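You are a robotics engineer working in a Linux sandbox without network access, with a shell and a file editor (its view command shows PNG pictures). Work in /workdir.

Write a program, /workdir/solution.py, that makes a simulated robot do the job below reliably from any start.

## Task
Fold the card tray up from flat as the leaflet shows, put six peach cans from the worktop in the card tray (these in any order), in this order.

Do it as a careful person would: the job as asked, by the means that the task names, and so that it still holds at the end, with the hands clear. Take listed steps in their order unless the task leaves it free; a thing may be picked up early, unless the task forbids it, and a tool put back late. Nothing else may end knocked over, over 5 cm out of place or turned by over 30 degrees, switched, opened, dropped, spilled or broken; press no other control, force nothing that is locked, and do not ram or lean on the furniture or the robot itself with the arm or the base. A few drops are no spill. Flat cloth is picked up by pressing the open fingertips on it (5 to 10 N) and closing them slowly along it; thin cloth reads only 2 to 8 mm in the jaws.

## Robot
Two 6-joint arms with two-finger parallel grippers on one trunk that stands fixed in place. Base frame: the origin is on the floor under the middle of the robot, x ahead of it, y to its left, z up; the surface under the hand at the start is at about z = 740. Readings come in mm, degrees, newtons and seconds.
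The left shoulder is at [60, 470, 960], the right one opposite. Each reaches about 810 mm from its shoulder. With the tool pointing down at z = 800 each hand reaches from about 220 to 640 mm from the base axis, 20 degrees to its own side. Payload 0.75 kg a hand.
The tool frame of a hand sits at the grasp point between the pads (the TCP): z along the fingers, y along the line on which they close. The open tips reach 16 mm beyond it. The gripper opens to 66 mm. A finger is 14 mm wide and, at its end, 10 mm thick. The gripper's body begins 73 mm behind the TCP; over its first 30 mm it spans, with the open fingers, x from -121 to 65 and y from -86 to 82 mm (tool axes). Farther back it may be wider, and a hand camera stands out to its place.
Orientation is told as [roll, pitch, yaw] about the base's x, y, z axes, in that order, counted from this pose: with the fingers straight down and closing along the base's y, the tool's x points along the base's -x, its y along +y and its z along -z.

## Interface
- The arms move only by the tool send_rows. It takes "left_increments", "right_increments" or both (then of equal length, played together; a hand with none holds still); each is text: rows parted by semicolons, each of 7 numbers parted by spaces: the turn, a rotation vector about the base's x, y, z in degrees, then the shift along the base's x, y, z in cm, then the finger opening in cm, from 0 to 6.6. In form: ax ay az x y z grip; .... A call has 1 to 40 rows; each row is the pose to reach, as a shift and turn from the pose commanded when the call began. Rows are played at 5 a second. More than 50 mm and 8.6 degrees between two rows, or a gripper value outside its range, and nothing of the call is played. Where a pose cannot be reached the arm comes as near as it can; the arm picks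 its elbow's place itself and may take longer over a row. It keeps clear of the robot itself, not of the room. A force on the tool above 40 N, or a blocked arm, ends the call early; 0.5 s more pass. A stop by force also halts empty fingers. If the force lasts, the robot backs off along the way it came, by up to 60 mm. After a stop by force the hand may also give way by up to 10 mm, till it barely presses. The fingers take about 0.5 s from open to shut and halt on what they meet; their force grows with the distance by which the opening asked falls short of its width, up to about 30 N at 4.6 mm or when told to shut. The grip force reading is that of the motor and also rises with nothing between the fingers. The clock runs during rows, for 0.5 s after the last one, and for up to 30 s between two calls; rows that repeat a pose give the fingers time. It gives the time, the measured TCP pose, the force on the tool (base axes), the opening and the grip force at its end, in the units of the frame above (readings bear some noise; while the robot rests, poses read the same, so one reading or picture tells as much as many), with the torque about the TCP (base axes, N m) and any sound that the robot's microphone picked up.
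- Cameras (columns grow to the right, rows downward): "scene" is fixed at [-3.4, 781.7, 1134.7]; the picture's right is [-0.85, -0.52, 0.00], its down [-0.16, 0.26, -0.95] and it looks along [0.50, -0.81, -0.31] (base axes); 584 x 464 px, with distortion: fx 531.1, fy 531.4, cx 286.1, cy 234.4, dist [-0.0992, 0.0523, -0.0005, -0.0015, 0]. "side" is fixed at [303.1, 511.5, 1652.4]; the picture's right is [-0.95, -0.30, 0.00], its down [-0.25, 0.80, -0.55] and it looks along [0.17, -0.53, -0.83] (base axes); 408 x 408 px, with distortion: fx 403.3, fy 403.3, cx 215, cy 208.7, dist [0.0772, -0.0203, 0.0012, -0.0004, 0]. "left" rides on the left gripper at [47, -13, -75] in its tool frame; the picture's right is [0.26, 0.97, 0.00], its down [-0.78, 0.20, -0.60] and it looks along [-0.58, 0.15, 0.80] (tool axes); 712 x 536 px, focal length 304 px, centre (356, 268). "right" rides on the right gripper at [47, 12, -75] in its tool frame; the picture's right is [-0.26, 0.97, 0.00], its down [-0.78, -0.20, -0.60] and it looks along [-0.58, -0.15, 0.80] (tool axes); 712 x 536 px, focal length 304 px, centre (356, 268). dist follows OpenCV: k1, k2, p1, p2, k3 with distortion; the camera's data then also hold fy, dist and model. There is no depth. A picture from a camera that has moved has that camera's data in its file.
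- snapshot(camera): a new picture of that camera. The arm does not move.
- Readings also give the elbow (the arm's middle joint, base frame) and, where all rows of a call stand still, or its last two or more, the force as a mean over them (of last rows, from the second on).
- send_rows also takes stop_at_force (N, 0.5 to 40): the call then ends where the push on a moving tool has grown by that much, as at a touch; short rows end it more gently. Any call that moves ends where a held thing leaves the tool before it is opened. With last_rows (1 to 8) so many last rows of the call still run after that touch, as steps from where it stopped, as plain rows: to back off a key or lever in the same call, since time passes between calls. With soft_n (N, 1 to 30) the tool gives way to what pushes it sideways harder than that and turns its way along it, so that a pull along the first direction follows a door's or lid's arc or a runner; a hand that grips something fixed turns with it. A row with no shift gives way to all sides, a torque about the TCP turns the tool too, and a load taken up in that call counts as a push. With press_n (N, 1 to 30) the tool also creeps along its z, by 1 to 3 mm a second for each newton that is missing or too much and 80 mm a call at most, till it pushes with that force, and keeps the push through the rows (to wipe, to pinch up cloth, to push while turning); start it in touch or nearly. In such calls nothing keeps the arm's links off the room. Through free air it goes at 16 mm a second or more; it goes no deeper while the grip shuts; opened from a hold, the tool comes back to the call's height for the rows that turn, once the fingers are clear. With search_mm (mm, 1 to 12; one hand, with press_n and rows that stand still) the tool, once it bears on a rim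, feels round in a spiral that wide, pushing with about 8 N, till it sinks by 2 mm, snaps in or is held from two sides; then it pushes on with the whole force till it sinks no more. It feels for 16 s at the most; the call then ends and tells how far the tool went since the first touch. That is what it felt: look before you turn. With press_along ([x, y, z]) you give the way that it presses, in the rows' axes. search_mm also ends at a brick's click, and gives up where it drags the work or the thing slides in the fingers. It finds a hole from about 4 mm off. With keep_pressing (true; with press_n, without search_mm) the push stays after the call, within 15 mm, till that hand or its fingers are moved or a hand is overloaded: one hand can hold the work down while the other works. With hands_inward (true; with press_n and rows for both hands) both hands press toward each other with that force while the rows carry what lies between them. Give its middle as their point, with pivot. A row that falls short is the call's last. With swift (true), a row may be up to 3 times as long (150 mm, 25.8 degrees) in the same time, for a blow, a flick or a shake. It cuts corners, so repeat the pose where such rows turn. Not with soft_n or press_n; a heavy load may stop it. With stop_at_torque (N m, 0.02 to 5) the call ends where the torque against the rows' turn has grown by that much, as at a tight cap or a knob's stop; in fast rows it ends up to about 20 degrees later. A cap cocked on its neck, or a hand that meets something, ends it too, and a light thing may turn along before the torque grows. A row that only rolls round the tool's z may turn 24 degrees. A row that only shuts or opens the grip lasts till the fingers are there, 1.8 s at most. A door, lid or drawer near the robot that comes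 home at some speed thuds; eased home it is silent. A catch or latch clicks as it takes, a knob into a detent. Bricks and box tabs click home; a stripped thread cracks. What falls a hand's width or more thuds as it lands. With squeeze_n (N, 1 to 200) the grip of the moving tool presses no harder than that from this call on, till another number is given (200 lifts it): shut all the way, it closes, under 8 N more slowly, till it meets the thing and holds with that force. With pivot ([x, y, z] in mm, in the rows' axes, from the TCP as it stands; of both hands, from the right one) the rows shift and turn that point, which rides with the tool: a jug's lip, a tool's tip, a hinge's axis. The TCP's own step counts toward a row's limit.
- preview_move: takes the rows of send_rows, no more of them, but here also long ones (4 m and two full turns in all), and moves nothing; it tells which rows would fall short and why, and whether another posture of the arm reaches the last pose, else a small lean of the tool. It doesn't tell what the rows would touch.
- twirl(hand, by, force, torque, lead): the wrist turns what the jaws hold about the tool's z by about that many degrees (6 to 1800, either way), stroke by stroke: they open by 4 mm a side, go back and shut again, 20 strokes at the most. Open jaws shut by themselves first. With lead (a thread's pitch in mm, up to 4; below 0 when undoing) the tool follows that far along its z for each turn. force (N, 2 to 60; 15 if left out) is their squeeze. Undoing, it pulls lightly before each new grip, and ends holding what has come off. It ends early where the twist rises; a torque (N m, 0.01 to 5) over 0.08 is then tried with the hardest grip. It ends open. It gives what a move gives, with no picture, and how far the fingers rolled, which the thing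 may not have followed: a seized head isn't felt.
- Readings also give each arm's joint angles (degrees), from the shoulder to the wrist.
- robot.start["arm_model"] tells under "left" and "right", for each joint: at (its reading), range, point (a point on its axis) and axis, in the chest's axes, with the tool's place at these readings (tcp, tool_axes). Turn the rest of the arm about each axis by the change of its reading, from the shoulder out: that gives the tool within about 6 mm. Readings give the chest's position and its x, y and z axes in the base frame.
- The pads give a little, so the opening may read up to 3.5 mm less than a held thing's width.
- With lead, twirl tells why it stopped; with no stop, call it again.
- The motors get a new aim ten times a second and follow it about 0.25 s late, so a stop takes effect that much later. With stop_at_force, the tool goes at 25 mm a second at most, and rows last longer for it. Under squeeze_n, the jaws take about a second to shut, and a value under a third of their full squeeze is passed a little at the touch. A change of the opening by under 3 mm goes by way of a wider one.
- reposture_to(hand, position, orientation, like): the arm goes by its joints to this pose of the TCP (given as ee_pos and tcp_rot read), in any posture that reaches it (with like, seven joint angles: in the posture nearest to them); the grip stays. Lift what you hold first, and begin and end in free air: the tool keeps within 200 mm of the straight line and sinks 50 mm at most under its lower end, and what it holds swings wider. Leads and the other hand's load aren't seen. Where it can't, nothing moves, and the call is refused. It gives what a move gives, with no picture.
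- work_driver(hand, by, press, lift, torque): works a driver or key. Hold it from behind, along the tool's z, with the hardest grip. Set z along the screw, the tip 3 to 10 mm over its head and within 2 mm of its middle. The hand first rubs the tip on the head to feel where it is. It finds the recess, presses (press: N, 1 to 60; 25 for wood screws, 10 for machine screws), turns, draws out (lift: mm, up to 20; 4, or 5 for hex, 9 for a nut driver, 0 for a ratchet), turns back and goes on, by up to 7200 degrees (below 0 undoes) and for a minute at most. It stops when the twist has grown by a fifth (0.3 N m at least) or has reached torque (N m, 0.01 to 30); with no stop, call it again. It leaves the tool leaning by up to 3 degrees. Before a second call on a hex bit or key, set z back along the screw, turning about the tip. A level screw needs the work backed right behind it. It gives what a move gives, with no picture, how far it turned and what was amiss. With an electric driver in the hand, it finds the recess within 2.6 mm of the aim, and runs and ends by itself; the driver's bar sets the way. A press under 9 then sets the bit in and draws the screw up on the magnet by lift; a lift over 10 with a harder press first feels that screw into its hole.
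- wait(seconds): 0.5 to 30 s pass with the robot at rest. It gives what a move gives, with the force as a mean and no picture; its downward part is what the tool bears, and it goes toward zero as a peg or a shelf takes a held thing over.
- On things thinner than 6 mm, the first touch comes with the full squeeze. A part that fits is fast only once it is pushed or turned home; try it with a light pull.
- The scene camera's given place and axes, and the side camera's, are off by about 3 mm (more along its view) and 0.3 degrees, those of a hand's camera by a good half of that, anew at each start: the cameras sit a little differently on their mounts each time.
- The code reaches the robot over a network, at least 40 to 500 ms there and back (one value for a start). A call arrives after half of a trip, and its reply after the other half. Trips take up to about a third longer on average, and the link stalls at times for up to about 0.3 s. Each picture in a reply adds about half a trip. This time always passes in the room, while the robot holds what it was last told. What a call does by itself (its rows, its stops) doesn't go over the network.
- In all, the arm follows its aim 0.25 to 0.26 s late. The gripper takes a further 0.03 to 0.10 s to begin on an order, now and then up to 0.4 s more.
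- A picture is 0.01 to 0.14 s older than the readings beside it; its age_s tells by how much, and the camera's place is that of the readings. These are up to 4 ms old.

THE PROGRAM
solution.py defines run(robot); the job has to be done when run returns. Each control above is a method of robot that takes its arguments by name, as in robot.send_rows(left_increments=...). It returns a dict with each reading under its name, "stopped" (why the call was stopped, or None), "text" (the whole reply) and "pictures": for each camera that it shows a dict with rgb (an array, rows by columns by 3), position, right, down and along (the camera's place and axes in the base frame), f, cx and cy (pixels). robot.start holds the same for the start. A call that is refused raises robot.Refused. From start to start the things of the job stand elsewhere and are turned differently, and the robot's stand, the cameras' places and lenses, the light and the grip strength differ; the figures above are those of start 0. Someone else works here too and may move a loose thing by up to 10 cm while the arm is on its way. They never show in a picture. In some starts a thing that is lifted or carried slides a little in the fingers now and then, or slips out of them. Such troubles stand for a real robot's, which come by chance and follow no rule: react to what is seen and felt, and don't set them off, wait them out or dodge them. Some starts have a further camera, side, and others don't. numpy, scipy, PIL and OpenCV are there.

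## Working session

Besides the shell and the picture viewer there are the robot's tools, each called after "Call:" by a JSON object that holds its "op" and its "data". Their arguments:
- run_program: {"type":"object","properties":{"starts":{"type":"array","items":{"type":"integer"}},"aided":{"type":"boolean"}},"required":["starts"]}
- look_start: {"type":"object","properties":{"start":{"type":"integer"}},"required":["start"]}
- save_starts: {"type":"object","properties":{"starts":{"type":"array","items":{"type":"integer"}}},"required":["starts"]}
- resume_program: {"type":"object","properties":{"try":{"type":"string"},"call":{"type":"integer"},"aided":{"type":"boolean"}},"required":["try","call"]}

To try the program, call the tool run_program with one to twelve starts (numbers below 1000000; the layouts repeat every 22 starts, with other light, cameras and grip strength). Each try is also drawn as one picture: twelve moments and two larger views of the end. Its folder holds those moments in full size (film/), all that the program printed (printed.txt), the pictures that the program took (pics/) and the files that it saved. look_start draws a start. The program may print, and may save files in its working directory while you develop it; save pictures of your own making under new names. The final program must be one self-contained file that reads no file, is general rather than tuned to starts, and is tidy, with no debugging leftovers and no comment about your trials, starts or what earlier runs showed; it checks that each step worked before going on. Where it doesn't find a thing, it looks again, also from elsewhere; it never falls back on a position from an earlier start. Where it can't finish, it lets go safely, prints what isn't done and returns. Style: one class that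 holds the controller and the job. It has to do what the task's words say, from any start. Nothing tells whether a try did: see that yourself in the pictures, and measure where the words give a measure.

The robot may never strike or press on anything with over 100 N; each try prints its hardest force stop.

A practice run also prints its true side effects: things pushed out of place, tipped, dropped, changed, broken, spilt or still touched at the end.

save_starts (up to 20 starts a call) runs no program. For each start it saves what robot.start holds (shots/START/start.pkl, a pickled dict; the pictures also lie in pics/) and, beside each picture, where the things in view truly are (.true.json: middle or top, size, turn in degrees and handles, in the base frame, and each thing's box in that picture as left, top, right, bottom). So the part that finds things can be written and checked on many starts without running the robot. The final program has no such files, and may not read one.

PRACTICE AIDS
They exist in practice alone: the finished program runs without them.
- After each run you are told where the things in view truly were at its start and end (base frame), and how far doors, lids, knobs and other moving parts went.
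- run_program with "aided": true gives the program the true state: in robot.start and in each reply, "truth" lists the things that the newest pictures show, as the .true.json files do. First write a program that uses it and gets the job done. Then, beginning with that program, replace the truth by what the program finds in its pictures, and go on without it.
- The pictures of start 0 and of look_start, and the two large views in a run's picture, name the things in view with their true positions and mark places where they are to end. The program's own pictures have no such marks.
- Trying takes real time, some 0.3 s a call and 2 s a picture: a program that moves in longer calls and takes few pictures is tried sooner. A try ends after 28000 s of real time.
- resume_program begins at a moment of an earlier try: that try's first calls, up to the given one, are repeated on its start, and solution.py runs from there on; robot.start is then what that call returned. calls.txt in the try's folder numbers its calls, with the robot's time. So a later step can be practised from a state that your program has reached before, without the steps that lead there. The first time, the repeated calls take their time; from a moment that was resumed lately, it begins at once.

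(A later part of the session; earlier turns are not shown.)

Call:
{"op": "run_program", "data": {"starts": [114,115,116,117,118,119,120,121], "aided": true}}

```text
start 114: the program ran to its end; ended at 1551 s after 729 calls; force stops 11, the hardest at 46 N; side effects: none; picture: runs/061_start114/film.png
truly, at the start (base frame, mm): card tray middle [513.0, -46.0, 741.0], turned 97.0 degrees; peach can middle [437.0, -318.0, 785.0], turned -84.0 degrees; card tray inside top [509.0, -46.0, 743.0], turned 97.0 degrees; peach can middle [547.0, -321.0, 785.0], turned -149.0 degrees; peach can middle [431.0, 282.0, 785.0], turned -114.0 degrees; peach can middle [404.0, -398.0, 785.0], turned -110.0 degrees; peach can middle [510.0, 266.0, 785.0], turned -89.0 degrees; peach can middle [644.0, 276.0, 785.0], turned -53.0 degrees; card tray right back ear middle [395.0, 86.0, 741.0], turned to 0.0 degrees (shut 90.0, open 0.0); card tray left back ear middle [429.0, -201.0, 741.0], turned to 0.0 degrees (shut 90.0, open 0.0); card tray right wall top middle [494.0, 123.0, 741.0], turned to 0.0 degrees (shut 90.0, open 0.0); card tray right outer wall middle [497.0, 94.0, 741.0], turned to 0.0 degrees (shut 90.0, open 0.0); card tray right inner wall middle [490.0, 152.0, 741.0], turned to 0.0 degrees (shut 90.0, open 0.0); card tray back wall middle [411.0, -57.0, 741.0], turned to 0.0 degrees (shut 90.0, open 0.0); card tray left wall top middle [533.0, -214.0, 741.0], turned to 0.0 degrees (shut 90.0, open 0.0); card tray left outer wall middle [529.0, -185.0, 741.0], turned to 0.0 degrees (shut 90.0, open 0.0)
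truly, at the end (base frame, mm): card tray middle [437.0, -78.0, 742.0], turned 90.0 degrees; peach can middle [437.0, -318.0, 785.0], turned -84.0 degrees; card tray inside top [433.0, -78.0, 743.0], turned 90.0 degrees; peach can middle [547.0, -321.0, 785.0], turned -149.0 degrees; peach can middle [431.0, 282.0, 785.0], turned -114.0 degrees; peach can middle [404.0, -398.0, 785.0], turned -110.0 degrees; peach can middle [510.0, 267.0, 785.0], turned -88.0 degrees; peach can middle [644.0, 276.0, 785.0], turned -53.0 degrees; card tray left wall top middle [436.0, -188.0, 795.0], turned to 87.9 degrees (shut 90.0, open 0.0); card tray right back ear middle [361.0, 66.0, 768.0], turned to 5.5 degrees (shut 90.0, open 0.0); card tray right inner wall middle [437.0, 117.0, 755.0], turned to 31.2 degrees (shut 90.0, open 0.0); card tray left back ear middle [392.0, -188.0, 770.0], turned to 89.6 degrees (shut 90.0, open 0.0); card tray left outer wall middle [436.0, -192.0, 768.0], turned to 89.4 degrees (shut 90.0, open 0.0); card tray left inner wall middle [436.0, -185.0, 769.0], turned to 91.3 degrees (shut 90.0, open 0.0); card tray right front ear middle [479.0, 33.0, 768.0], turned to 87.5 degrees (shut 90.0, open 0.0); card tray right wall top middle [437.0, 92.0, 742.0], turned to 0.5 degrees (shut 90.0, open 0.0)
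truly, parts that move: card tray right back ear turns from 90 (shut) to 0 (open) degrees: 0 at the start, -74.7 to 5.7 on the way, 5.5 at the end; card tray left back ear turns from 90 (shut) to 0 (open) degrees: 0 at the start, -74.7 to 145.8 on the way, 89.6 at the end; card tray right wall top turns from 90 (shut) to 0 (open) degrees: 0 at the start, -1.5 to 11.6 on the way, 0.5 at the end; card tray right outer wall turns from 90 (shut) to 0 (open) degrees: 0 at the start, -8.9 to 0.5 on the way, -0.8 at the end; card tray right inner wall turns from 90 (shut) to 0 (open) degrees: 0 at the start, 0 to 59.4 on the way, 31.2 at the end; card tray back wall turns from 90 (shut) to 0 (open) degrees: 0 at the start, 0 to 159.7 on the way, 84.9 at the end; card tray left wall top turns from 90 (shut) to 0 (open) degrees: 0 at the start, 0 to 98.9 on the way, 87.9 at the end; card tray left outer wall turns from 90 (shut) to 0 (open) degrees: 0 at the start, -0.2 to 90.5 on the way, 89.4 at the end
Not done (drag_by_wall was tried 14 times: it does not take): the tray is not fully folded, and 6 of the cans are not in it.
{'drag_flat': 1, 'crack_wall': 4, 'raise_wall': 3, 'drag_by_wall': 15, 'turn_ears': 2, 'crack_end': 3, 'raise_end': 13, 'roll_end': 1, 'recover': 11}

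start 115: the program ran to its end; ended at 1504 s after 703 calls; force stops 1, the hardest at 40 N; side effects: none; picture: runs/061_start115/film.png
truly, at the start (base frame, mm): card tray middle [395.0, -16.0, 741.0], turned -73.0 degrees; peach can middle [601.0, -292.0, 785.0], turned -125.0 degrees; card tray inside top [399.0, -15.0, 743.0], turned -73.0 degrees; peach can middle [300.0, -341.0, 785.0], turned -112.0 degrees; peach can middle [414.0, 335.0, 785.0], turned -86.0 degrees; peach can middle [388.0, -288.0, 785.0], turned -76.0 degrees; peach can middle [496.0, 304.0, 785.0], turned -57.0 degrees; peach can middle [325.0, 288.0, 785.0], turned -129.0 degrees; card tray left front ear middle [255.0, 92.0, 741.0], turned to 0.0 degrees (shut 90.0, open 0.0); card tray right front ear middle [340.0, -184.0, 741.0], turned to 0.0 degrees (shut 90.0, open 0.0); card tray front wall middle [296.0, -46.0, 741.0], turned to 0.0 degrees (shut 90.0, open 0.0); card tray left outer wall middle [354.0, 118.0, 741.0], turned to 0.0 degrees (shut 90.0, open 0.0); card tray left wall top middle [345.0, 147.0, 741.0], turned to 0.0 degrees (shut 90.0, open 0.0); card tray left inner wall middle [336.0, 175.0, 741.0], turned to 0.0 degrees (shut 90.0, open 0.0); card tray right outer wall middle [436.0, -150.0, 741.0], turned to 0.0 degrees (shut 90.0, open 0.0); card tray right wall top middle [445.0, -178.0, 741.0], turned to 0.0 degrees (shut 90.0, open 0.0)
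truly, at the end (base frame, mm): card tray middle [413.0, 92.0, 741.0], turned -87.0 degrees; peach can middle [601.0, -292.0, 785.0], turned -125.0 degrees; card tray inside top [417.0, 92.0, 743.0], turned -87.0 degrees; peach can middle [300.0, -341.0, 785.0], turned -112.0 degrees; peach can middle [414.0, 335.0, 785.0], turned -86.0 degrees; peach can middle [387.0, -289.0, 785.0], turned -76.0 degrees; peach can middle [496.0, 304.0, 785.0], turned -57.0 degrees; peach can middle [325.0, 288.0, 785.0], turned -129.0 degrees; card tray left wall top middle [407.0, 202.0, 795.0], turned to 88.2 degrees (shut 90.0, open 0.0); card tray right wall top middle [419.0, -18.0, 795.0], turned to 87.9 degrees (shut 90.0, open 0.0); card tray right front ear middle [377.0, -20.0, 767.0], turned to 89.6 degrees (shut 90.0, open 0.0); card tray left outer wall middle [407.0, 205.0, 768.0], turned to 89.5 degrees (shut 90.0, open 0.0); card tray right outer wall middle [419.0, -22.0, 768.0], turned to 89.5 degrees (shut 90.0, open 0.0); card tray left inner wall middle [408.0, 198.0, 769.0], turned to 91.1 degrees (shut 90.0, open 0.0); card tray right inner wall middle [419.0, -15.0, 769.0], turned to 91.3 degrees (shut 90.0, open 0.0); card tray left back ear middle [450.0, 204.0, 768.0], turned to 89.6 degrees (shut 90.0, open 0.0)
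truly, parts that move: card tray left front ear turns from 90 (shut) to 0 (open) degrees: 0 at the start, -35.2 to 146.6 on the way, 89.6 at the end; card tray right front ear turns from 90 (shut) to 0 (open) degrees: 0 at the start, -35.2 to 148.6 on the way, 89.6 at the end; card tray front wall turns from 90 (shut) to 0 (open) degrees: 0 at the start, 0 to 148.4 on the way, 89.2 at the end; card tray left outer wall turns from 90 (shut) to 0 (open) degrees: 0 at the start, -0.1 to 90.5 on the way, 89.5 at the end; card tray left wall top turns from 90 (shut) to 0 (open) degrees: 0 at the start, 0 to 98.6 on the way, 88.2 at the end; card tray left inner wall turns from 90 (shut) to 0 (open) degrees: 0 at the start, -0.1 to 108.8 on the way, 91.1 at the end; card tray right outer wall turns from 90 (shut) to 0 (open) degrees: 0 at the start, -0.2 to 90.5 on the way, 89.5 at the end; card tray right wall top turns from 90 (shut) to 0 (open) degrees: 0 at the start, -0.2 to 98.9 on the way, 87.9 at the end
Not done (roll_end was tried 14 times: it does not take): the tray is not fully folded, and 6 of the cans are not in it.
{'drag_flat': 1, 'crack_wall': 4, 'raise_wall': 3, 'recover': 8, 'turn_ears': 2, 'crack_end': 2, 'raise_end': 2, 'roll_end': 15, 'drag_by_wall': 1}

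start 116: the program ran to its end; ended at 1456 s after 628 calls; force stops 0; side effects: none; picture: runs/061_start116/film.png
truly, at the start (base frame, mm): card tray middle [428.0, -63.0, 741.0], turned -77.0 degrees; peach can middle [373.0, -305.0, 785.0], turned -82.0 degrees; card tray inside top [432.0, -62.0, 743.0], turned -77.0 degrees; peach can middle [583.0, -380.0, 785.0], turned -161.0 degrees; peach can middle [457.0, -343.0, 785.0], turned -70.0 degrees; peach can middle [368.0, 236.0, 785.0], turned -137.0 degrees; peach can middle [463.0, 235.0, 785.0], turned -96.0 degrees; peach can middle [609.0, 246.0, 785.0], turned -64.0 degrees; card tray left inner wall middle [384.0, 131.0, 741.0], turned to 0.0 degrees (shut 90.0, open 0.0); card tray left wall top middle [391.0, 102.0, 741.0], turned to 0.0 degrees (shut 90.0, open 0.0); card tray left front ear middle [297.0, 55.0, 741.0], turned to 0.0 degrees (shut 90.0, open 0.0); card tray left outer wall middle [397.0, 73.0, 741.0], turned to 0.0 degrees (shut 90.0, open 0.0); card tray right front ear middle [361.0, -227.0, 741.0], turned to 0.0 degrees (shut 90.0, open 0.0); card tray left back ear middle [496.0, 100.0, 741.0], turned to 0.0 degrees (shut 90.0, open 0.0); card tray front wall middle [328.0, -86.0, 741.0], turned to 0.0 degrees (shut 90.0, open 0.0); card tray right outer wall middle [459.0, -200.0, 741.0], turned to 0.0 degrees (shut 90.0, open 0.0)
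truly, at the end (base frame, mm): card tray middle [405.0, -110.0, 741.0], turned -85.0 degrees; peach can middle [443.0, -107.0, 788.0], turned -59.0 degrees; peach can middle [373.0, -116.0, 788.0], turned 148.0 degrees; peach can middle [445.0, -175.0, 788.0], turned 49.0 degrees; peach can middle [440.0, -46.0, 788.0], turned -49.0 degrees; peach can middle [373.0, -183.0, 788.0], turned -118.0 degrees; peach can middle [363.0, -51.0, 788.0], turned 100.0 degrees; card tray right wall top middle [414.0, -220.0, 795.0], turned to 89.2 degrees (shut 90.0, open 0.0); card tray right outer wall middle [414.0, -223.0, 768.0], turned to 89.5 degrees (shut 90.0, open 0.0); card tray left wall top middle [396.0, 0.0, 795.0], turned to 88.7 degrees (shut 90.0, open 0.0); card tray right inner wall middle [413.0, -216.0, 769.0], turned to 90.1 degrees (shut 90.0, open 0.0); tank lid middle [403.0, -624.0, 760.0], turned -90.0 degrees; card tray left outer wall middle [395.0, 3.0, 768.0], turned to 89.5 degrees (shut 90.0, open 0.0); card tray left inner wall middle [396.0, -4.0, 769.0], turned to 90.5 degrees (shut 90.0, open 0.0); ice tube middle [523.0, -620.0, 799.0], turned -75.0 degrees; card tray front wall middle [328.0, -116.0, 768.0], turned to 89.5 degrees (shut 90.0, open 0.0)
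truly, parts that move: card tray left inner wall turns from 90 (shut) to 0 (open) degrees: 0 at the start, -0.8 to 109.1 on the way, 90.5 at the end; card tray left wall top turns from 90 (shut) to 0 (open) degrees: 0 at the start, -0.2 to 98.9 on the way, 88.7 at the end; card tray left front ear turns from 90 (shut) to 0 (open) degrees: 0 at the start, -49.5 to 145.9 on the way, 89.6 at the end; card tray left outer wall turns from 90 (shut) to 0 (open) degrees: 0 at the start, -0.7 to 90.5 on the way, 89.5 at the end; card tray right front ear turns from 90 (shut) to 0 (open) degrees: 0 at the start, -49.5 to 147.3 on the way, 89.6 at the end; card tray left back ear turns from 90 (shut) to 0 (open) degrees: 0 at the start, -40.6 to 150.3 on the way, 89.6 at the end; card tray front wall turns from 90 (shut) to 0 (open) degrees: 0 at the start, 0 to 152 on the way, 89.5 at the end; card tray right outer wall turns from 90 (shut) to 0 (open) degrees: 0 at the start, -0.4 to 90.5 on the way, 89.5 at the end
{'drag_flat': 1, 'crack_wall': 5, 'raise_wall': 2, 'turn_ears': 2, 'drag_by_wall': 3, 'crack_end': 2, 'raise_end': 2, 'roll_end': 2, 'pack_can': 7, 'recover': 1, 'stand_up': 1}

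start 117: the program ran to its end; ended at 1080 s after 548 calls; force stops 0; side effects: none; picture: runs/061_start117/film.png
truly, at the start (base frame, mm): card tray middle [496.0, 26.0, 741.0], turned -91.0 degrees; peach can middle [359.0, 276.0, 785.0], turned -133.0 degrees; card tray inside top [500.0, 25.0, 743.0], turned -91.0 degrees; peach can middle [641.0, 269.0, 785.0], turned -63.0 degrees; peach can middle [550.0, -295.0, 785.0], turned -149.0 degrees; peach can middle [459.0, 314.0, 785.0], turned -72.0 degrees; peach can middle [373.0, -352.0, 785.0], turned -105.0 degrees; peach can middle [456.0, -316.0, 785.0], turned -74.0 degrees; card tray right front ear middle [393.0, -118.0, 741.0], turned to 0.0 degrees (shut 90.0, open 0.0); card tray front wall middle [393.0, 27.0, 741.0], turned to 0.0 degrees (shut 90.0, open 0.0); card tray left front ear middle [396.0, 171.0, 741.0], turned to 0.0 degrees (shut 90.0, open 0.0); card tray left outer wall middle [498.0, 166.0, 741.0], turned to 0.0 degrees (shut 90.0, open 0.0); card tray right outer wall middle [495.0, -114.0, 741.0], turned to 0.0 degrees (shut 90.0, open 0.0); card tray right wall top middle [494.0, -144.0, 741.0], turned to 0.0 degrees (shut 90.0, open 0.0); card tray right inner wall middle [494.0, -174.0, 741.0], turned to 0.0 degrees (shut 90.0, open 0.0); card tray left wall top middle [498.0, 195.0, 741.0], turned to 0.0 degrees (shut 90.0, open 0.0)
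truly, at the end (base frame, mm): card tray middle [423.0, -25.0, 741.0], turned -89.0 degrees; peach can middle [464.0, -24.0, 788.0], turned 134.0 degrees; peach can middle [391.0, -24.0, 788.0], turned -76.0 degrees; peach can middle [462.0, 40.0, 788.0], turned 174.0 degrees; peach can middle [465.0, -90.0, 788.0], turned -38.0 degrees; peach can middle [389.0, -92.0, 788.0], turned -120.0 degrees; peach can middle [391.0, 40.0, 788.0], turned -90.0 degrees; card tray left wall top middle [421.0, 85.0, 795.0], turned to 89.0 degrees (shut 90.0, open 0.0); card tray right wall top middle [424.0, -135.0, 795.0], turned to 88.1 degrees (shut 90.0, open 0.0); card tray left outer wall middle [421.0, 89.0, 768.0], turned to 89.5 degrees (shut 90.0, open 0.0); card tray right outer wall middle [424.0, -138.0, 768.0], turned to 89.5 degrees (shut 90.0, open 0.0); card tray left inner wall middle [421.0, 81.0, 769.0], turned to 90.2 degrees (shut 90.0, open 0.0); card tray right inner wall middle [424.0, -131.0, 769.0], turned to 91.1 degrees (shut 90.0, open 0.0); tank lid middle [403.0, -574.0, 760.0], turned -90.0 degrees; ice tube middle [523.0, -570.0, 799.0], turned -75.0 degrees
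truly, parts that move: card tray right front ear turns from 90 (shut) to 0 (open) degrees: 0 at the start, -33.7 to 148.2 on the way, 89.6 at the end; card tray front wall turns from 90 (shut) to 0 (open) degrees: 0 at the start, 0 to 148.1 on the way, 88.5 at the end; card tray left front ear turns from 90 (shut) to 0 (open) degrees: 0 at the start, -33.7 to 143.9 on the way, 89.6 at the end; card tray left outer wall turns from 90 (shut) to 0 (open) degrees: 0 at the start, -0.2 to 90.5 on the way, 89.5 at the end; card tray right outer wall turns from 90 (shut) to 0 (open) degrees: 0 at the start, -0.5 to 90.5 on the way, 89.5 at the end; card tray right wall top turns from 90 (shut) to 0 (open) degrees: 0 at the start, 0 to 98.2 on the way, 88.1 at the end; card tray right inner wall turns from 90 (shut) to 0 (open) degrees: 0 at the start, -0.1 to 110.3 on the way, 91.1 at the end; card tray left wall top turns from 90 (shut) to 0 (open) degrees: 0 at the start, 0 to 98.8 on the way, 89 at the end
{'drag_flat': 1, 'crack_wall': 5, 'raise_wall': 2, 'turn_ears': 2, 'crack_end': 2, 'raise_end': 2, 'roll_end': 2, 'drag_by_wall': 1, 'pack_can': 6}

start 118: the program ran to its end; ended at 1670 s after 775 calls; force stops 2, the hardest at 40 N; side effects: none; picture: runs/061_start118/film.png
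truly, at the start (base frame, mm): card tray middle [440.0, -47.0, 741.0], turned -87.0 degrees; peach can middle [460.0, 247.0, 785.0], turned -90.0 degrees; card tray inside top [444.0, -47.0, 743.0], turned -87.0 degrees; peach can middle [663.0, 231.0, 785.0], turned -5.0 degrees; peach can middle [379.0, 262.0, 785.0], turned -129.0 degrees; peach can middle [453.0, -357.0, 785.0], turned -70.0 degrees; peach can middle [367.0, -326.0, 785.0], turned -115.0 degrees; peach can middle [624.0, -339.0, 785.0], turned -106.0 degrees; card tray right front ear middle [346.0, -196.0, 741.0], turned to 0.0 degrees (shut 90.0, open 0.0); card tray right outer wall middle [447.0, -187.0, 741.0], turned to 0.0 degrees (shut 90.0, open 0.0); card tray right wall top middle [449.0, -217.0, 741.0], turned to 0.0 degrees (shut 90.0, open 0.0); card tray right inner wall middle [450.0, -246.0, 741.0], turned to 0.0 degrees (shut 90.0, open 0.0); card tray front wall middle [337.0, -52.0, 741.0], turned to 0.0 degrees (shut 90.0, open 0.0); card tray left front ear middle [332.0, 92.0, 741.0], turned to 0.0 degrees (shut 90.0, open 0.0); card tray right back ear middle [549.0, -186.0, 741.0], turned to 0.0 degrees (shut 90.0, open 0.0); card tray left inner wall middle [430.0, 152.0, 741.0], turned to 0.0 degrees (shut 90.0, open 0.0)
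truly, at the end (base frame, mm): card tray middle [450.0, 70.0, 741.0], turned -88.0 degrees; peach can middle [460.0, 262.0, 785.0], turned -92.0 degrees; card tray inside top [454.0, 70.0, 743.0], turned -88.0 degrees; peach can middle [663.0, 231.0, 785.0], turned -5.0 degrees; peach can middle [379.0, 264.0, 785.0], turned -134.0 degrees; peach can middle [453.0, -357.0, 785.0], turned -70.0 degrees; peach can middle [367.0, -326.0, 785.0], turned -115.0 degrees; peach can middle [624.0, -339.0, 785.0], turned -106.0 degrees; card tray left inner wall middle [446.0, 196.0, 800.0], turned to 69.7 degrees (shut 90.0, open 0.0); card tray left wall top middle [445.0, 219.0, 784.0], turned to 34.3 degrees (shut 90.0, open 0.0); card tray right wall top middle [454.0, -41.0, 795.0], turned to 87.4 degrees (shut 90.0, open 0.0); card tray left outer wall middle [446.0, 201.0, 761.0], turned to 48.0 degrees (shut 90.0, open 0.0); card tray left front ear middle [405.0, 179.0, 766.0], turned to 88.1 degrees (shut 90.0, open 0.0); card tray right front ear middle [412.0, -42.0, 766.0], turned to 89.6 degrees (shut 90.0, open 0.0); card tray right outer wall middle [454.0, -44.0, 768.0], turned to 89.5 degrees (shut 90.0, open 0.0); card tray right inner wall middle [454.0, -37.0, 769.0], turned to 91.8 degrees (shut 90.0, open 0.0)
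truly, parts that move: card tray right front ear turns from 90 (shut) to 0 (open) degrees: 0 at the start, -34.5 to 149.4 on the way, 89.6 at the end; card tray right outer wall turns from 90 (shut) to 0 (open) degrees: 0 at the start, -0.2 to 90.5 on the way, 89.5 at the end; card tray right wall top turns from 90 (shut) to 0 (open) degrees: 0 at the start, -0.1 to 98.9 on the way, 87.4 at the end; card tray right inner wall turns from 90 (shut) to 0 (open) degrees: 0 at the start, -0.1 to 108.9 on the way, 91.8 at the end; card tray front wall turns from 90 (shut) to 0 (open) degrees: 0 at the start, 0 to 148.2 on the way, 90.8 at the end; card tray left front ear turns from 90 (shut) to 0 (open) degrees: 0 at the start, -34.5 to 145.9 on the way, 88.1 at the end; card tray right back ear turns from 90 (shut) to 0 (open) degrees: 0 at the start, -74.5 to 146.5 on the way, 89.6 at the end; card tray left inner wall turns from 90 (shut) to 0 (open) degrees: 0 at the start, -0.2 to 131.4 on the way, 69.7 at the end
Not done (roll_end was tried 14 times: it does not take): the tray is not fully folded, and 6 of the cans are not in it.
{'drag_flat': 1, 'crack_wall': 5, 'raise_wall': 2, 'turn_ears': 4, 'crack_end': 2, 'drag_by_wall': 5, 'raise_end': 2, 'roll_end': 15, 'recover': 10}

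start 119: the program ran to its end; ended at 1107 s after 525 calls; force stops 0; side effects: none; picture: runs/061_start119/film.png
truly, at the start (base frame, mm): card tray middle [405.0, -49.0, 741.0], turned -80.0 degrees; peach can middle [563.0, 243.0, 785.0], turned -9.0 degrees; card tray inside top [409.0, -48.0, 743.0], turned -80.0 degrees; peach can middle [401.0, -318.0, 785.0], turned -46.0 degrees; peach can middle [326.0, 300.0, 785.0], turned -140.0 degrees; peach can middle [573.0, -323.0, 785.0], turned -133.0 degrees; peach can middle [415.0, 282.0, 785.0], turned -85.0 degrees; peach can middle [303.0, -346.0, 785.0], turned -117.0 degrees; card tray left outer wall middle [380.0, 89.0, 741.0], turned to 0.0 degrees (shut 90.0, open 0.0); card tray left wall top middle [375.0, 118.0, 741.0], turned to 0.0 degrees (shut 90.0, open 0.0); card tray left inner wall middle [370.0, 147.0, 741.0], turned to 0.0 degrees (shut 90.0, open 0.0); card tray left front ear middle [279.0, 75.0, 741.0], turned to 0.0 degrees (shut 90.0, open 0.0); card tray right front ear middle [330.0, -209.0, 741.0], turned to 0.0 degrees (shut 90.0, open 0.0); card tray left back ear middle [480.0, 111.0, 741.0], turned to 0.0 degrees (shut 90.0, open 0.0); card tray front wall middle [304.0, -67.0, 741.0], turned to 0.0 degrees (shut 90.0, open 0.0); card tray right outer wall middle [430.0, -187.0, 741.0], turned to 0.0 degrees (shut 90.0, open 0.0)
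truly, at the end (base frame, mm): card tray middle [447.0, 18.0, 741.0], turned -90.0 degrees; peach can middle [485.0, 17.0, 788.0], turned -15.0 degrees; peach can middle [411.0, 15.0, 788.0], turned -157.0 degrees; peach can middle [485.0, -50.0, 788.0], turned 66.0 degrees; peach can middle [482.0, 82.0, 788.0], turned -113.0 degrees; peach can middle [409.0, 84.0, 788.0], turned -32.0 degrees; peach can middle [409.0, -48.0, 788.0], turned -101.0 degrees; card tray right wall top middle [448.0, -93.0, 795.0], turned to 88.7 degrees (shut 90.0, open 0.0); card tray left wall top middle [446.0, 128.0, 795.0], turned to 88.9 degrees (shut 90.0, open 0.0); card tray right outer wall middle [448.0, -96.0, 768.0], turned to 89.5 degrees (shut 90.0, open 0.0); card tray left outer wall middle [446.0, 131.0, 768.0], turned to 89.5 degrees (shut 90.0, open 0.0); card tray left inner wall middle [446.0, 124.0, 769.0], turned to 90.4 degrees (shut 90.0, open 0.0); tank lid middle [353.0, -574.0, 760.0], turned -90.0 degrees; ice tube middle [473.0, -570.0, 799.0], turned -75.0 degrees
truly, parts that move: card tray left outer wall turns from 90 (shut) to 0 (open) degrees: 0 at the start, -0.2 to 90.5 on the way, 89.5 at the end; card tray left wall top turns from 90 (shut) to 0 (open) degrees: 0 at the start, 0 to 98.5 on the way, 88.9 at the end; card tray left inner wall turns from 90 (shut) to 0 (open) degrees: 0 at the start, 0 to 109 on the way, 90.4 at the end; card tray left front ear turns from 90 (shut) to 0 (open) degrees: 0 at the start, -41.5 to 147.9 on the way, 89.6 at the end; card tray right front ear turns from 90 (shut) to 0 (open) degrees: 0 at the start, -41.5 to 147.5 on the way, 89.6 at the end; card tray left back ear turns from 90 (shut) to 0 (open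) degrees: 0 at the start, -40.2 to 149.7 on the way, 89.6 at the end; card tray front wall turns from 90 (shut) to 0 (open) degrees: 0 at the start, 0 to 149.9 on the way, 89.8 at the end; card tray right outer wall turns from 90 (shut) to 0 (open) degrees: 0 at the start, -0.5 to 90.5 on the way, 89.5 at the end
{'crack_wall': 4, 'raise_wall': 2, 'turn_ears': 2, 'crack_end': 2, 'raise_end': 2, 'roll_end': 2, 'drag_by_wall': 1, 'pack_can': 6}

start 120: the program ran to its end; ended at 1080 s after 548 calls; force stops 0; side effects: none; picture: runs/061_start120/film.png
truly, at the start (base frame, mm): card tray middle [394.0, -21.0, 741.0], turned 85.0 degrees; peach can middle [267.0, 265.0, 785.0], turned -140.0 degrees; card tray inside top [390.0, -21.0, 743.0], turned 85.0 degrees; peach can middle [254.0, -384.0, 785.0], turned -120.0 degrees; peach can middle [468.0, 232.0, 785.0], turned -36.0 degrees; peach can middle [307.0, -300.0, 785.0], turned -98.0 degrees; peach can middle [476.0, -369.0, 785.0], turned -109.0 degrees; peach can middle [366.0, 241.0, 785.0], turned -85.0 degrees; card tray left inner wall middle [377.0, -220.0, 741.0], turned to 0.0 degrees (shut 90.0, open 0.0); card tray left wall top middle [379.0, -191.0, 741.0], turned to 0.0 degrees (shut 90.0, open 0.0); card tray left outer wall middle [382.0, -161.0, 741.0], turned to 0.0 degrees (shut 90.0, open 0.0); card tray left back ear middle [280.0, -156.0, 741.0], turned to 0.0 degrees (shut 90.0, open 0.0); card tray right back ear middle [305.0, 131.0, 741.0], turned to 0.0 degrees (shut 90.0, open 0.0); card tray left front ear middle [483.0, -174.0, 741.0], turned to 0.0 degrees (shut 90.0, open 0.0); card tray back wall middle [291.0, -13.0, 741.0], turned to 0.0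 degrees (shut 90.0, open 0.0); card tray right outer wall middle [406.0, 118.0, 741.0], turned to 0.0 degrees (shut 90.0, open 0.0)
truly, at the end (base frame, mm): card tray middle [399.0, -119.0, 741.0], turned 95.0 degrees; peach can middle [440.0, -113.0, 788.0], turned -90.0 degrees; peach can middle [368.0, -124.0, 788.0], turned -79.0 degrees; peach can middle [442.0, -180.0, 788.0], turned 4.0 degrees; peach can middle [435.0, -52.0, 788.0], turned -180.0 degrees; peach can middle [361.0, -60.0, 788.0], turned 11.0 degrees; peach can middle [371.0, -189.0, 788.0], turned -69.0 degrees; card tray left wall top middle [409.0, -229.0, 795.0], turned to 88.2 degrees (shut 90.0, open 0.0); ice tube middle [423.0, -620.0, 799.0], turned -75.0 degrees; card tray left outer wall middle [409.0, -232.0, 768.0], turned to 89.5 degrees (shut 90.0, open 0.0); card tray left inner wall middle [409.0, -225.0, 769.0], turned to 91.0 degrees (shut 90.0, open 0.0); tank lid middle [303.0, -624.0, 760.0], turned -90.0 degrees; card tray right wall top middle [390.0, -10.0, 795.0], turned to 88.9 degrees (shut 90.0, open 0.0); card tray right outer wall middle [390.0, -6.0, 768.0], turned to 89.5 degrees (shut 90.0, open 0.0); card tray right inner wall middle [390.0, -13.0, 769.0], turned to 90.4 degrees (shut 90.0, open 0.0); card tray back wall middle [323.0, -126.0, 768.0], turned to 89.3 degrees (shut 90.0, open 0.0)
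truly, parts that move: card tray left inner wall turns from 90 (shut) to 0 (open) degrees: 0 at the start, -0.1 to 108.8 on the way, 91 at the end; card tray left wall top turns from 90 (shut) to 0 (open) degrees: 0 at the start, 0 to 98.3 on the way, 88.2 at the end; card tray left outer wall turns from 90 (shut) to 0 (open) degrees: 0 at the start, -0.2 to 90.5 on the way, 89.5 at the end; card tray left back ear turns from 90 (shut) to 0 (open) degrees: 0 at the start, -37 to 148.7 on the way, 89.6 at the end; card tray right back ear turns from 90 (shut) to 0 (open) degrees: 0 at the start, -37 to 146.9 on the way, 89.6 at the end; card tray left front ear turns from 90 (shut) to 0 (open) degrees: 0 at the start, -66.9 to 149.5 on the way, 89.6 at the end; card tray back wall turns from 90 (shut) to 0 (open) degrees: 0 at the start, 0 to 148.8 on the way, 89.3 at the end; card tray right outer wall turns from 90 (shut) to 0 (open) degrees: 0 at the start, -0.4 to 90.5 on the way, 89.5 at the end
{'crack_wall': 5, 'raise_wall': 2, 'drag_by_wall': 2, 'turn_ears': 2, 'crack_end': 2, 'raise_end': 2, 'roll_end': 2, 'pack_can': 6}

start 121: the program ran to its end; ended at 1400 s after 644 calls; force stops 0; side effects: none; picture: runs/061_start121/film.png
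truly, at the start (base frame, mm): card tray middle [497.0, -76.0, 741.0], turned -60.0 degrees; peach can middle [597.0, -377.0, 785.0], turned -137.0 degrees; card tray inside top [501.0, -74.0, 743.0], turned -60.0 degrees; peach can middle [355.0, 253.0, 785.0], turned -133.0 degrees; peach can middle [445.0, 241.0, 785.0], turned -98.0 degrees; peach can middle [664.0, 193.0, 785.0], turned -32.0 degrees; peach can middle [369.0, -304.0, 785.0], turned -119.0 degrees; peach can middle [457.0, -345.0, 785.0], turned -63.0 degrees; card tray left inner wall middle [399.0, 98.0, 741.0], turned to 0.0 degrees (shut 90.0, open 0.0); card tray left wall top middle [413.0, 72.0, 741.0], turned to 0.0 degrees (shut 90.0, open 0.0); card tray left outer wall middle [428.0, 46.0, 741.0], turned to 0.0 degrees (shut 90.0, open 0.0); card tray left back ear middle [514.0, 100.0, 741.0], turned to 0.0 degrees (shut 90.0, open 0.0); card tray left front ear middle [337.0, -1.0, 741.0], turned to 0.0 degrees (shut 90.0, open 0.0); card tray front wall middle [408.0, -127.0, 741.0], turned to 0.0 degrees (shut 90.0, open 0.0); card tray right front ear middle [480.0, -251.0, 741.0], turned to 0.0 degrees (shut 90.0, open 0.0); card tray back wall middle [587.0, -25.0, 741.0], turned to 0.0 degrees (shut 90.0, open 0.0)
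truly, at the end (base frame, mm): card tray middle [412.0, -97.0, 741.0], turned -86.0 degrees; peach can middle [451.0, -98.0, 788.0], turned 146.0 degrees; card tray inside top [416.0, -97.0, 743.0], turned -86.0 degrees; peach can middle [375.0, -101.0, 788.0], turned -104.0 degrees; peach can middle [443.0, -31.0, 788.0], turned 173.0 degrees; peach can middle [452.0, -161.0, 788.0], turned -107.0 degrees; peach can middle [379.0, -167.0, 788.0], turned -94.0 degrees; peach can middle [369.0, -36.0, 788.0], turned -52.0 degrees; card tray right wall top middle [420.0, -207.0, 794.0], turned to 92.1 degrees (shut 90.0, open 0.0); card tray left wall top middle [404.0, 13.0, 795.0], turned to 88.8 degrees (shut 90.0, open 0.0); card tray right outer wall middle [420.0, -210.0, 768.0], turned to 89.5 degrees (shut 90.0, open 0.0); card tray right inner wall middle [420.0, -203.0, 768.0], turned to 87.1 degrees (shut 90.0, open 0.0); card tray left outer wall middle [403.0, 16.0, 768.0], turned to 89.5 degrees (shut 90.0, open 0.0); card tray left inner wall middle [404.0, 9.0, 769.0], turned to 90.4 degrees (shut 90.0, open 0.0); tank lid middle [403.0, -624.0, 760.0], turned -90.0 degrees; ice tube middle [523.0, -620.0, 799.0], turned -75.0 degrees
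truly, parts that move: card tray left inner wall turns from 90 (shut) to 0 (open) degrees: 0 at the start, 0 to 109.1 on the way, 90.4 at the end; card tray left wall top turns from 90 (shut) to 0 (open) degrees: 0 at the start, 0 to 98.6 on the way, 88.8 at the end; card tray left outer wall turns from 90 (shut) to 0 (open) degrees: 0 at the start, -0.2 to 90.5 on the way, 89.5 at the end; card tray left back ear turns from 90 (shut) to 0 (open) degrees: 0 at the start, -29 to 146.2 on the way, 89.6 at the end; card tray left front ear turns from 90 (shut) to 0 (open) degrees: 0 at the start, -38.9 to 147.3 on the way, 89.6 at the end; card tray front wall turns from 90 (shut) to 0 (open) degrees: 0 at the start, 0 to 149.3 on the way, 89.6 at the end; card tray right front ear turns from 90 (shut) to 0 (open) degrees: 0 at the start, -38.9 to 147.6 on the way, 89.6 at the end; card tray back wall turns from 90 (shut) to 0 (open) degrees: 0 at the start, 0 to 153.6 on the way, 86.6 at the end
{'drag_flat': 2, 'recover': 2, 'crack_wall': 6, 'raise_wall': 2, 'turn_ears': 2, 'drag_by_wall': 3, 'crack_end': 3, 'raise_end': 2, 'roll_end': 2, 'pack_can': 7}
```

```bash
cd /workdir; grep -v "STATE" runs/061_start114/log.txt | sed -n 1,135p | cut -c1-185
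```

```text
3 look True at 509,-47,7 err [-3.7 -0.7 -0.1 -0.4] 
19 look True at 514,-47,6 err [ 0.8 -1.4  0.  -0.6] 
25 cans 435,-321(-2,-3) 546,-321(-1,0) 510,264(0,-2) 432,282(1,0) 642,273(-2,-3) 402,-396(-2,2)
25 place [426.   0.   0.] 9 -29 edge 342.0
25 == drag_flat (array([426.,   0.,   0.]),)
29 look True at 514,-47,6 err [ 1.1 -0.8 -0.  -0.6] 
   32 dragged r(-133,37,7) lag(0,4,-2) F8 g0 | 432,1,4  
37 look True at 432,1,4 err [ 1.2 -1.1 -0.  -0.4] 
   40 dragged l(-67,105,6) lag(1,-1,-1) F7 g0 r(49,-107,6) lag(1,1,-1) F8 g0 | 426,1,1  
45 look True at 427,0,1 err [ 1.2 -0.7 -0.1 -0.3] 
45 place [426.   0.   0.] 11 9 edge 342.0
45 == crack_wall (1,)
49 look True at 427,0,1 err [ 1.5 -0.8 -0.1 -0.3] 
   52 shut l(99,94,4) lag(-1,-2,-1) F22 g61 r(99,-94,4) lag(-2,2,-1) F16 g61 | 427,1,1  
   54 pinch l(97,94,12) lag(-1,-2,0) F20 g60 r(97,-94,12) lag(-1,2,0) F22 g60 | 427,1,1  W+18
   57 pinch l(91,93,14) lag(4,-1,2) F22 g50 r(92,-93,15) lag(3,1,2) F18 g53 | 426,1,1  W+5
63 look True at 426,0,1 err [ 2.  -0.6 -0.1 -0.1] W+5
63 place [426.   0.   0.] 11 10 edge 342.0
63 == crack_wall (1,)
67 look True at 426,0,1 err [ 2.1 -0.6 -0.1 -0.1] W+5/5
   70 shut l(99,94,4) lag(-2,-2,-1) F16 g60 r(99,-94,4) lag(-1,2,-0) F21 g62 | 425,1,1  
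   72 pinch l(98,94,12) lag(-2,-2,0) F20 g59 r(97,-94,12) lag(-1,2,0) F21 g61 | 425,1,1  W+22
   75 pinch l(96,94,16) lag(-1,-2,0) F20 g58 r(95,-94,16) lag(-1,2,1) F22 g60 | 425,1,1  W+31
81 look True at 418,-0,1 err [ 1.9 -1.4 -0.1  0.1] W+14
81 place [426.   0.   0.] 11 6 edge 342.0
81 == raise_wall (1, 'right')
85 look True at 418,-1,1 err [ 1.8 -1.6 -0.1  0.2] W+14/14
   88 braced l(-19,-17,7) lag(1,-0,-1) F21 g34 r(93,-53,12) lag(2,-2,-2) F14 g66 | 416,1,1  W+16
   90 50 r(79,-53,38) lag(2,-2,-0) F15 g62 | 416,0,1  W+50
   92 90 r(54,-53,49) lag(4,-2,1) F13 g41 | 416,0,1  W+95
   94 130 r(25,-52,42) lag(6,-3,-1) F11 g40 | 416,0,1  W+135
  ?? 94 hand gap 5
   96 148 r(21,-52,37) lag(1,-3,-5) F18 g40 | 416,1,1  W+143 E+--17
   98 held r(14,-52,25) lag(8,-3,6) F13 g40 | 415,1,1  W+160 E+--74
103 look True at 412,5,1 err [ 1.2 -0.5 -1.1 -0. ] W+96/95 E++-42/-42 E+--43/-42
103 place [426.   5.  -5.] 13 1 edge 342.0
103 == drag_by_wall (array([426.,   5.,  -5.]), 1)
106 look True at 412,5,1 err [ 1.3 -0.6 -1.1 -0.1] W+96/95 E++-41/-42 E+--42/-42
   110 dragged l(94,31,31) lag(0,0,-1) F12 g2 | 425,3,-4 t1 W+89 E++-42 E+--42
115 look True at 427,3,-5 err [ 1.8 -0.4 -0.1 -0.7] W+96/89 E++-42 E+--42/-42
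115 place [426.   5.  -5.] 13 13 edge 342.0
115 == crack_wall (-1,)
119 look True at 427,3,-5 err [ 1.5 -0.4 -0.2 -0.7] W+96 E++-42 E+--42
   122 shut l(-99,94,4) lag(2,-2,-0) F25 g60 r(-99,-93,4) lag(2,1,-1) F24 g60 | 425,3,-4  
   124 pinch l(-97,94,13) lag(1,-2,-0) F20 g59 r(-97,-93,13) lag(1,1,-0) F20 g59 | 425,3,-4  W-18
   127 pinch l(-95,94,16) lag(0,-2,0) F19 g58 r(-95,-94,16) lag(0,1,0) F18 g58 | 426,3,-4  W-26
133 look True at 435,1,-5 err [ 1.  -0.7 -0.2  0.1] W+96 W-9/10 E++-42 E+--43/-42
133 place [426.   5.  -5.] 13 10 edge 342.0
133 == crack_wall (-1,)
137 look True at 435,1,-5 err [ 0.8 -0.7 -0.2  0.1] W+96 W-10/10 E++-42 E+--43
   140 shut l(-99,93,4) lag(1,-1,-0) F20 g58 r(-98,-93,4) lag(1,1,-1) F23 g58 | 434,3,-5  W-10
   142 pinch l(-97,93,12) lag(0,-1,0) F17 g57 r(-96,-93,12) lag(0,1,-0) F18 g57 | 434,3,-5  W-28
   145 pinch l(-95,93,16) lag(0,-1,1) F16 g56 r(-95,-93,16) lag(-0,1,0) F18 g56 | 434,3,-5  W-36
151 look True at 442,2,-5 err [ 0.6 -1.  -0.2  0. ] W+96/89 W-15/17 E++-42 E+--43/-42
151 place [426.   5.  -5.] 13 7 edge 342.0
151 == raise_wall (-1, 'right')
155 look True at 442,2,-5 err [ 0.6 -1.  -0.2  0. ] W+95/89 W-16/17 E++-42/-42 E+--43
   158 braced l(18,22,7) lag(-0,-2,-1) F18 g34 r(-93,-18,13) lag(-2,0,-0) F11 g66 | 441,3,-5  W-17
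   160 50 r(-78,-18,39) lag(-3,0,-0) F8 g62 | 441,3,-5  W-52
   162 90 r(-55,-17,51) lag(-3,-1,-1) F10 g41 | 441,3,-5  W-94
   164 130 r(-29,-18,41) lag(-1,0,1) F9 g40 | 441,3,-5  W-133
  ?? 164 hand gap 5
   166 148 r(-24,-17,34) lag(2,-1,-3) F19 g41 | 441,3,-5  W-143 E-+-16 E---16
   168 held r(-22,-17,31) lag(-0,-1,0) F12 g40 | 440,3,-5  W-149 E-+-36 E---36
173 look True at 440,5,-5 err [ 6.9 -1.  -0.2  0.2] W+95/89 W-83/88 E++-42 E-+-6/-18 E+--43/-42 E---24/-18
173 place [426.   5.  -5.] 13 9 edge 342.0
173 == raise_wall (-1, 'right')
177 look True at 440,5,-5 err [ 7.  -1.  -0.2  0.2] W+95/89 W-82/88 E++-42/-42 E-+-21/-18 E+--43 E---24/-18
   180 braced l(18,20,7) lag(0,-0,-1) F23 g34 r(-65,-17,50) lag(1,-1,-1) F6 g44 | 433,6,-5  W-88 E-+-18 E---18
   182 90 r(-56,-18,52) lag(-2,-0,-2) F6 g40 | 433,6,-5  W-101
   184 130 r(-25,-20,41) lag(-5,2,1) F8 g40 | 433,6,-5  W-141
  ?? 184 hand gap 3
   186 152 r(-19,-20,32) lag(-1,2,-2) F22 g40 | 433,6,-5  W-154 E-+-52 E---52
   188 held r(-17,-19,27) lag(-3,1,3) F13 g40 | 433,7,-5  W-160 E-+-75 E---75
193 look True at 433,10,-4 err [ 6.9 -0.9 -0.2 -0.4] W+95 W-89/95 E++-42/-42 E-+-48/-42 E+--43/-42 E---47/-42
193 place [426.   5.  -5.] 13 9 edge 342.0
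193 == turn_ears (1,)
197 look True at 433,10,-4 err [ 7.1 -0.8 -0.2 -0.4] W+95/89 W-89/95 E++-42/-42 E-+-48/-42 E+--43 E---47
   201 ear l(41,80,30) lag(-2,0,-2) F9 g0 | 425,11,-4  W+91 W-95 E++154
   206 ear l(-46,79,29) lag(4,1,2) F6 g0 | 450,-9,-15  W+89 E++90 E-+4
212 look True at 443,-7,-16 err [ 1.5 -0.5 -0.2  0.1] W+90/89 W-96/96 E++91/90 E-+87/5 E+--43/-42 E---47/-42
212 place [426.   5.  -5.] 13 -22 edge 342.0
212 == drag_by_wall (array([426.,   5.,  -5.]), -1)
215 look True at 442,-6,-16 err [ 1.4 -0.4 -0.2  0.1] W+90/89 W-96/96 E++91 E-+87/5 E+--43/-42 E---47/-42
   219 dragged r(-87,-48,30) lag(0,1,-0) F1 g2 | 425,7,-5 t2 W-88 E---42
224 look True at 426,7,-5 err [ 1.5 -0.4 -1.2 -0.2] W+90 W-96/88 E++91/90 E-+88/4 E+--43/-42 E---47/-42
224 place [426.   5.  -5.] 13 13 edge 342.0
224 == turn_ears (-1,)
228 look True at 426,7,-5 err [ 1.5 -0.5 -1.2 -0.3] W+90/89 W-96/88 E++91/90 E-+87 E+--43/-42 E---47
   232 ear r(43,-81,33) lag(-2,1,-2) F9 g0 | 425,7,-5  W+91 E+-147
   237 ear r(-40,-80,27) lag(1,-0,1) F8 g0 | 426,8,-5  W+89 W-91 E+-86 E--145
243 look True at 425,9,-5 err [ 1.1 -1.2 -0.2  0.1] W+90 W-91/90 E++91/90 E-+88/4 E+-90/86 E--85/85
243 place [426.   5.  -5.] 13 10 edge 342.0
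243 == crack_end (-1,)
246 look True at 425,9,-5 err [ 1.1 -1.2 -0.2  0.1] W+90/89 W-91/90 E++91 E-+88/4 E+-90/86 E--86/85
   249 shut r(-0,-195,2) lag(0,3,-0) F18 g61 | 424,9,-5  E--85
   251 pinch r(-0,-192,14) lag(0,3,-0) F19 g60 | 424,9,-5  T-13 I-12
   253 pinch r(-0,-189,19) lag(0,2,-0) F19 g58 | 424,9,-5  T-20 I-15
260 look True at 428,26,-5 err [ 1.1 -1.  -1.2 -0.6] W+90 W-91/90 E++91/90 E-+88/4 E+-90/86 E--86/84 T-7/7
260 place [426.   5.  -5.] 13 -7 edge 342.0
260 == drag_by_wall (array([426.,   5.,  -5.]), -1)
263 look True at 428,26,-5 err [ 1.  -1.1 -1.2 -0.6] W+90/89 W-91/90 E++91/90 E-+88/4 E+-90 E--86/84 T-7
   267 dragged l(-78,20,28) lag(1,-0,2) F6 g3 | 424,6,-5 t1 W-89
272 look True at 425,5,-5 err [ 0.8 -1.4 -1.2  0.1] W+90 W-91/89 E++91/90 E-+89/4 E+-90/86 E--86/84 T-7/7
272 place [424.8   4.6  -4.9] 13 13 edge 342.0
272 == raise_end (-1,)
276 look True at 425,5,-5 err [ 0.9 -1.1 -1.2  0.2] W+90/89 W-91/89 E++91/90 E-+89 E+-90/86 E--86/84 T-7/7
   280 -0 r(-1,-190,5) lag(1,-1,0) F16 g66 | 424,6,-5  T-7 I--0
   282 30 r(-0,-164,71) lag(0,-1,-0) F6 g66 | 424,6,-5  O-23 T-22 I-11
   284 60 r(-0,-131,107) lag(0,1,0) F4 g47 | 424,6,-5  E--87 O-57 T-18 I-8
   286 90 r(-1,-75,109) lag(1,-1,1) F7 g41 | 424,6,-5  E--90 O-90
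292 look True at 423,8,-5 err [ 1.2 -1.1 -0.2 -0.7] W+90 W-91/88 E++91/90 E-+89/4 E+-90/87 E--86/86 O-50/51 T-11/9
292 place [426.   0.   0.] 14 10 edge 342.0
292 == roll_end (-1,)
296 look True at 423,8,-5 err [ 1.3 -0.6 -0.1 -0.7] W+90/89 W-91/88 E++90/90 E-+89/4 E+-90 E--86 O-50/51 T-11/9
   300 up r(-1,-99,92) lag(1,-1,1) F8 g6 | 422,9,-4  E+-90 T-24 I-11
   302 100 r(-1,-98,45) lag(1,2,2) F12 g55 | 422,9,-4  O-80 T-90 I-18
   304 130 r(-0,-99,28) lag(0,3,2) F6 g39 | 422,9,-4  O-88 T-99 I-34
   306 180 r(1,-105,25) lag(-1,-5,-8) F7 g19 | 422,10,-4  T-94 I-67
   309 astride r(-2,-97,9) lag(2,3,2) F3 g38 | 422,11,-5  T-89 I-59
   311 squeezed r(-1,-108,8) lag(1,2,3) F7 g8 | 423,12,-4  O-90 T-70 I-110
  !! 313 ['heard: click, click']
   314 8 r(-1,-110,5) lag(1,2,3) F12 g9 | 422,10,-5  T-80 I-101
   317 off r(2,-110,76) lag(-2,2,-1) F4 g40 | 427,12,-5  
319 look True at 429,14,-5 err [ 1.8  2.5 -0.1  0.3] W+90/89 W-91/88 E++90/89 E-+89 E+-90/90 E--86/90 O-87/90 T-85/80 I-95/100
   322 seated r(-0,-108,56) lag(0,1,-0) F21 g40 | 427,12,-5  T-89 I-91
327 look True at 427,11,-5 err [ 0.  -0.2 -0.2 -0.2] W+90/89 W-91/88 E++90/89 E-+90/4 E+-90 E--86/90 O-89/89 T-90/89 I-90/90
327 place [426. -45.   5.] 12 -31 edge 342.0
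327 == drag_by_wall (array([426., -45.,   5.]), -1)
330 look True at 427,11,-5 err [ 0.3  0.  -0.2 -0.2] W+90/89 W-91/88 E++90/89 E-+90/4 E+-90 E--86/90 O-89/89 T-90/89 I-90/90
   334 dragged r(-65,-110,29) lag(1,1,1) F7 g3 | 424,-45,5 t1 
339 look True at 425,-46,4 err [ 1.2 -0.6 -0.1 -0.5] W+89 W-91/90 E++90/89 E-+90/4 E+-90 E--86/90 O-89/90 T-90/89 I-90/90
339 place [425.2 -45.6   4.5] 13 13 edge 342.0
339 == crack_end (1,)
342 look True at 425,-45,4 err [ 1.3 -0.3 -0.2 -0.5] W+89/89 W-91/90 E++90/89 E-+90/4 E+-90 E--86 O-89 T-90/89 I-90
```

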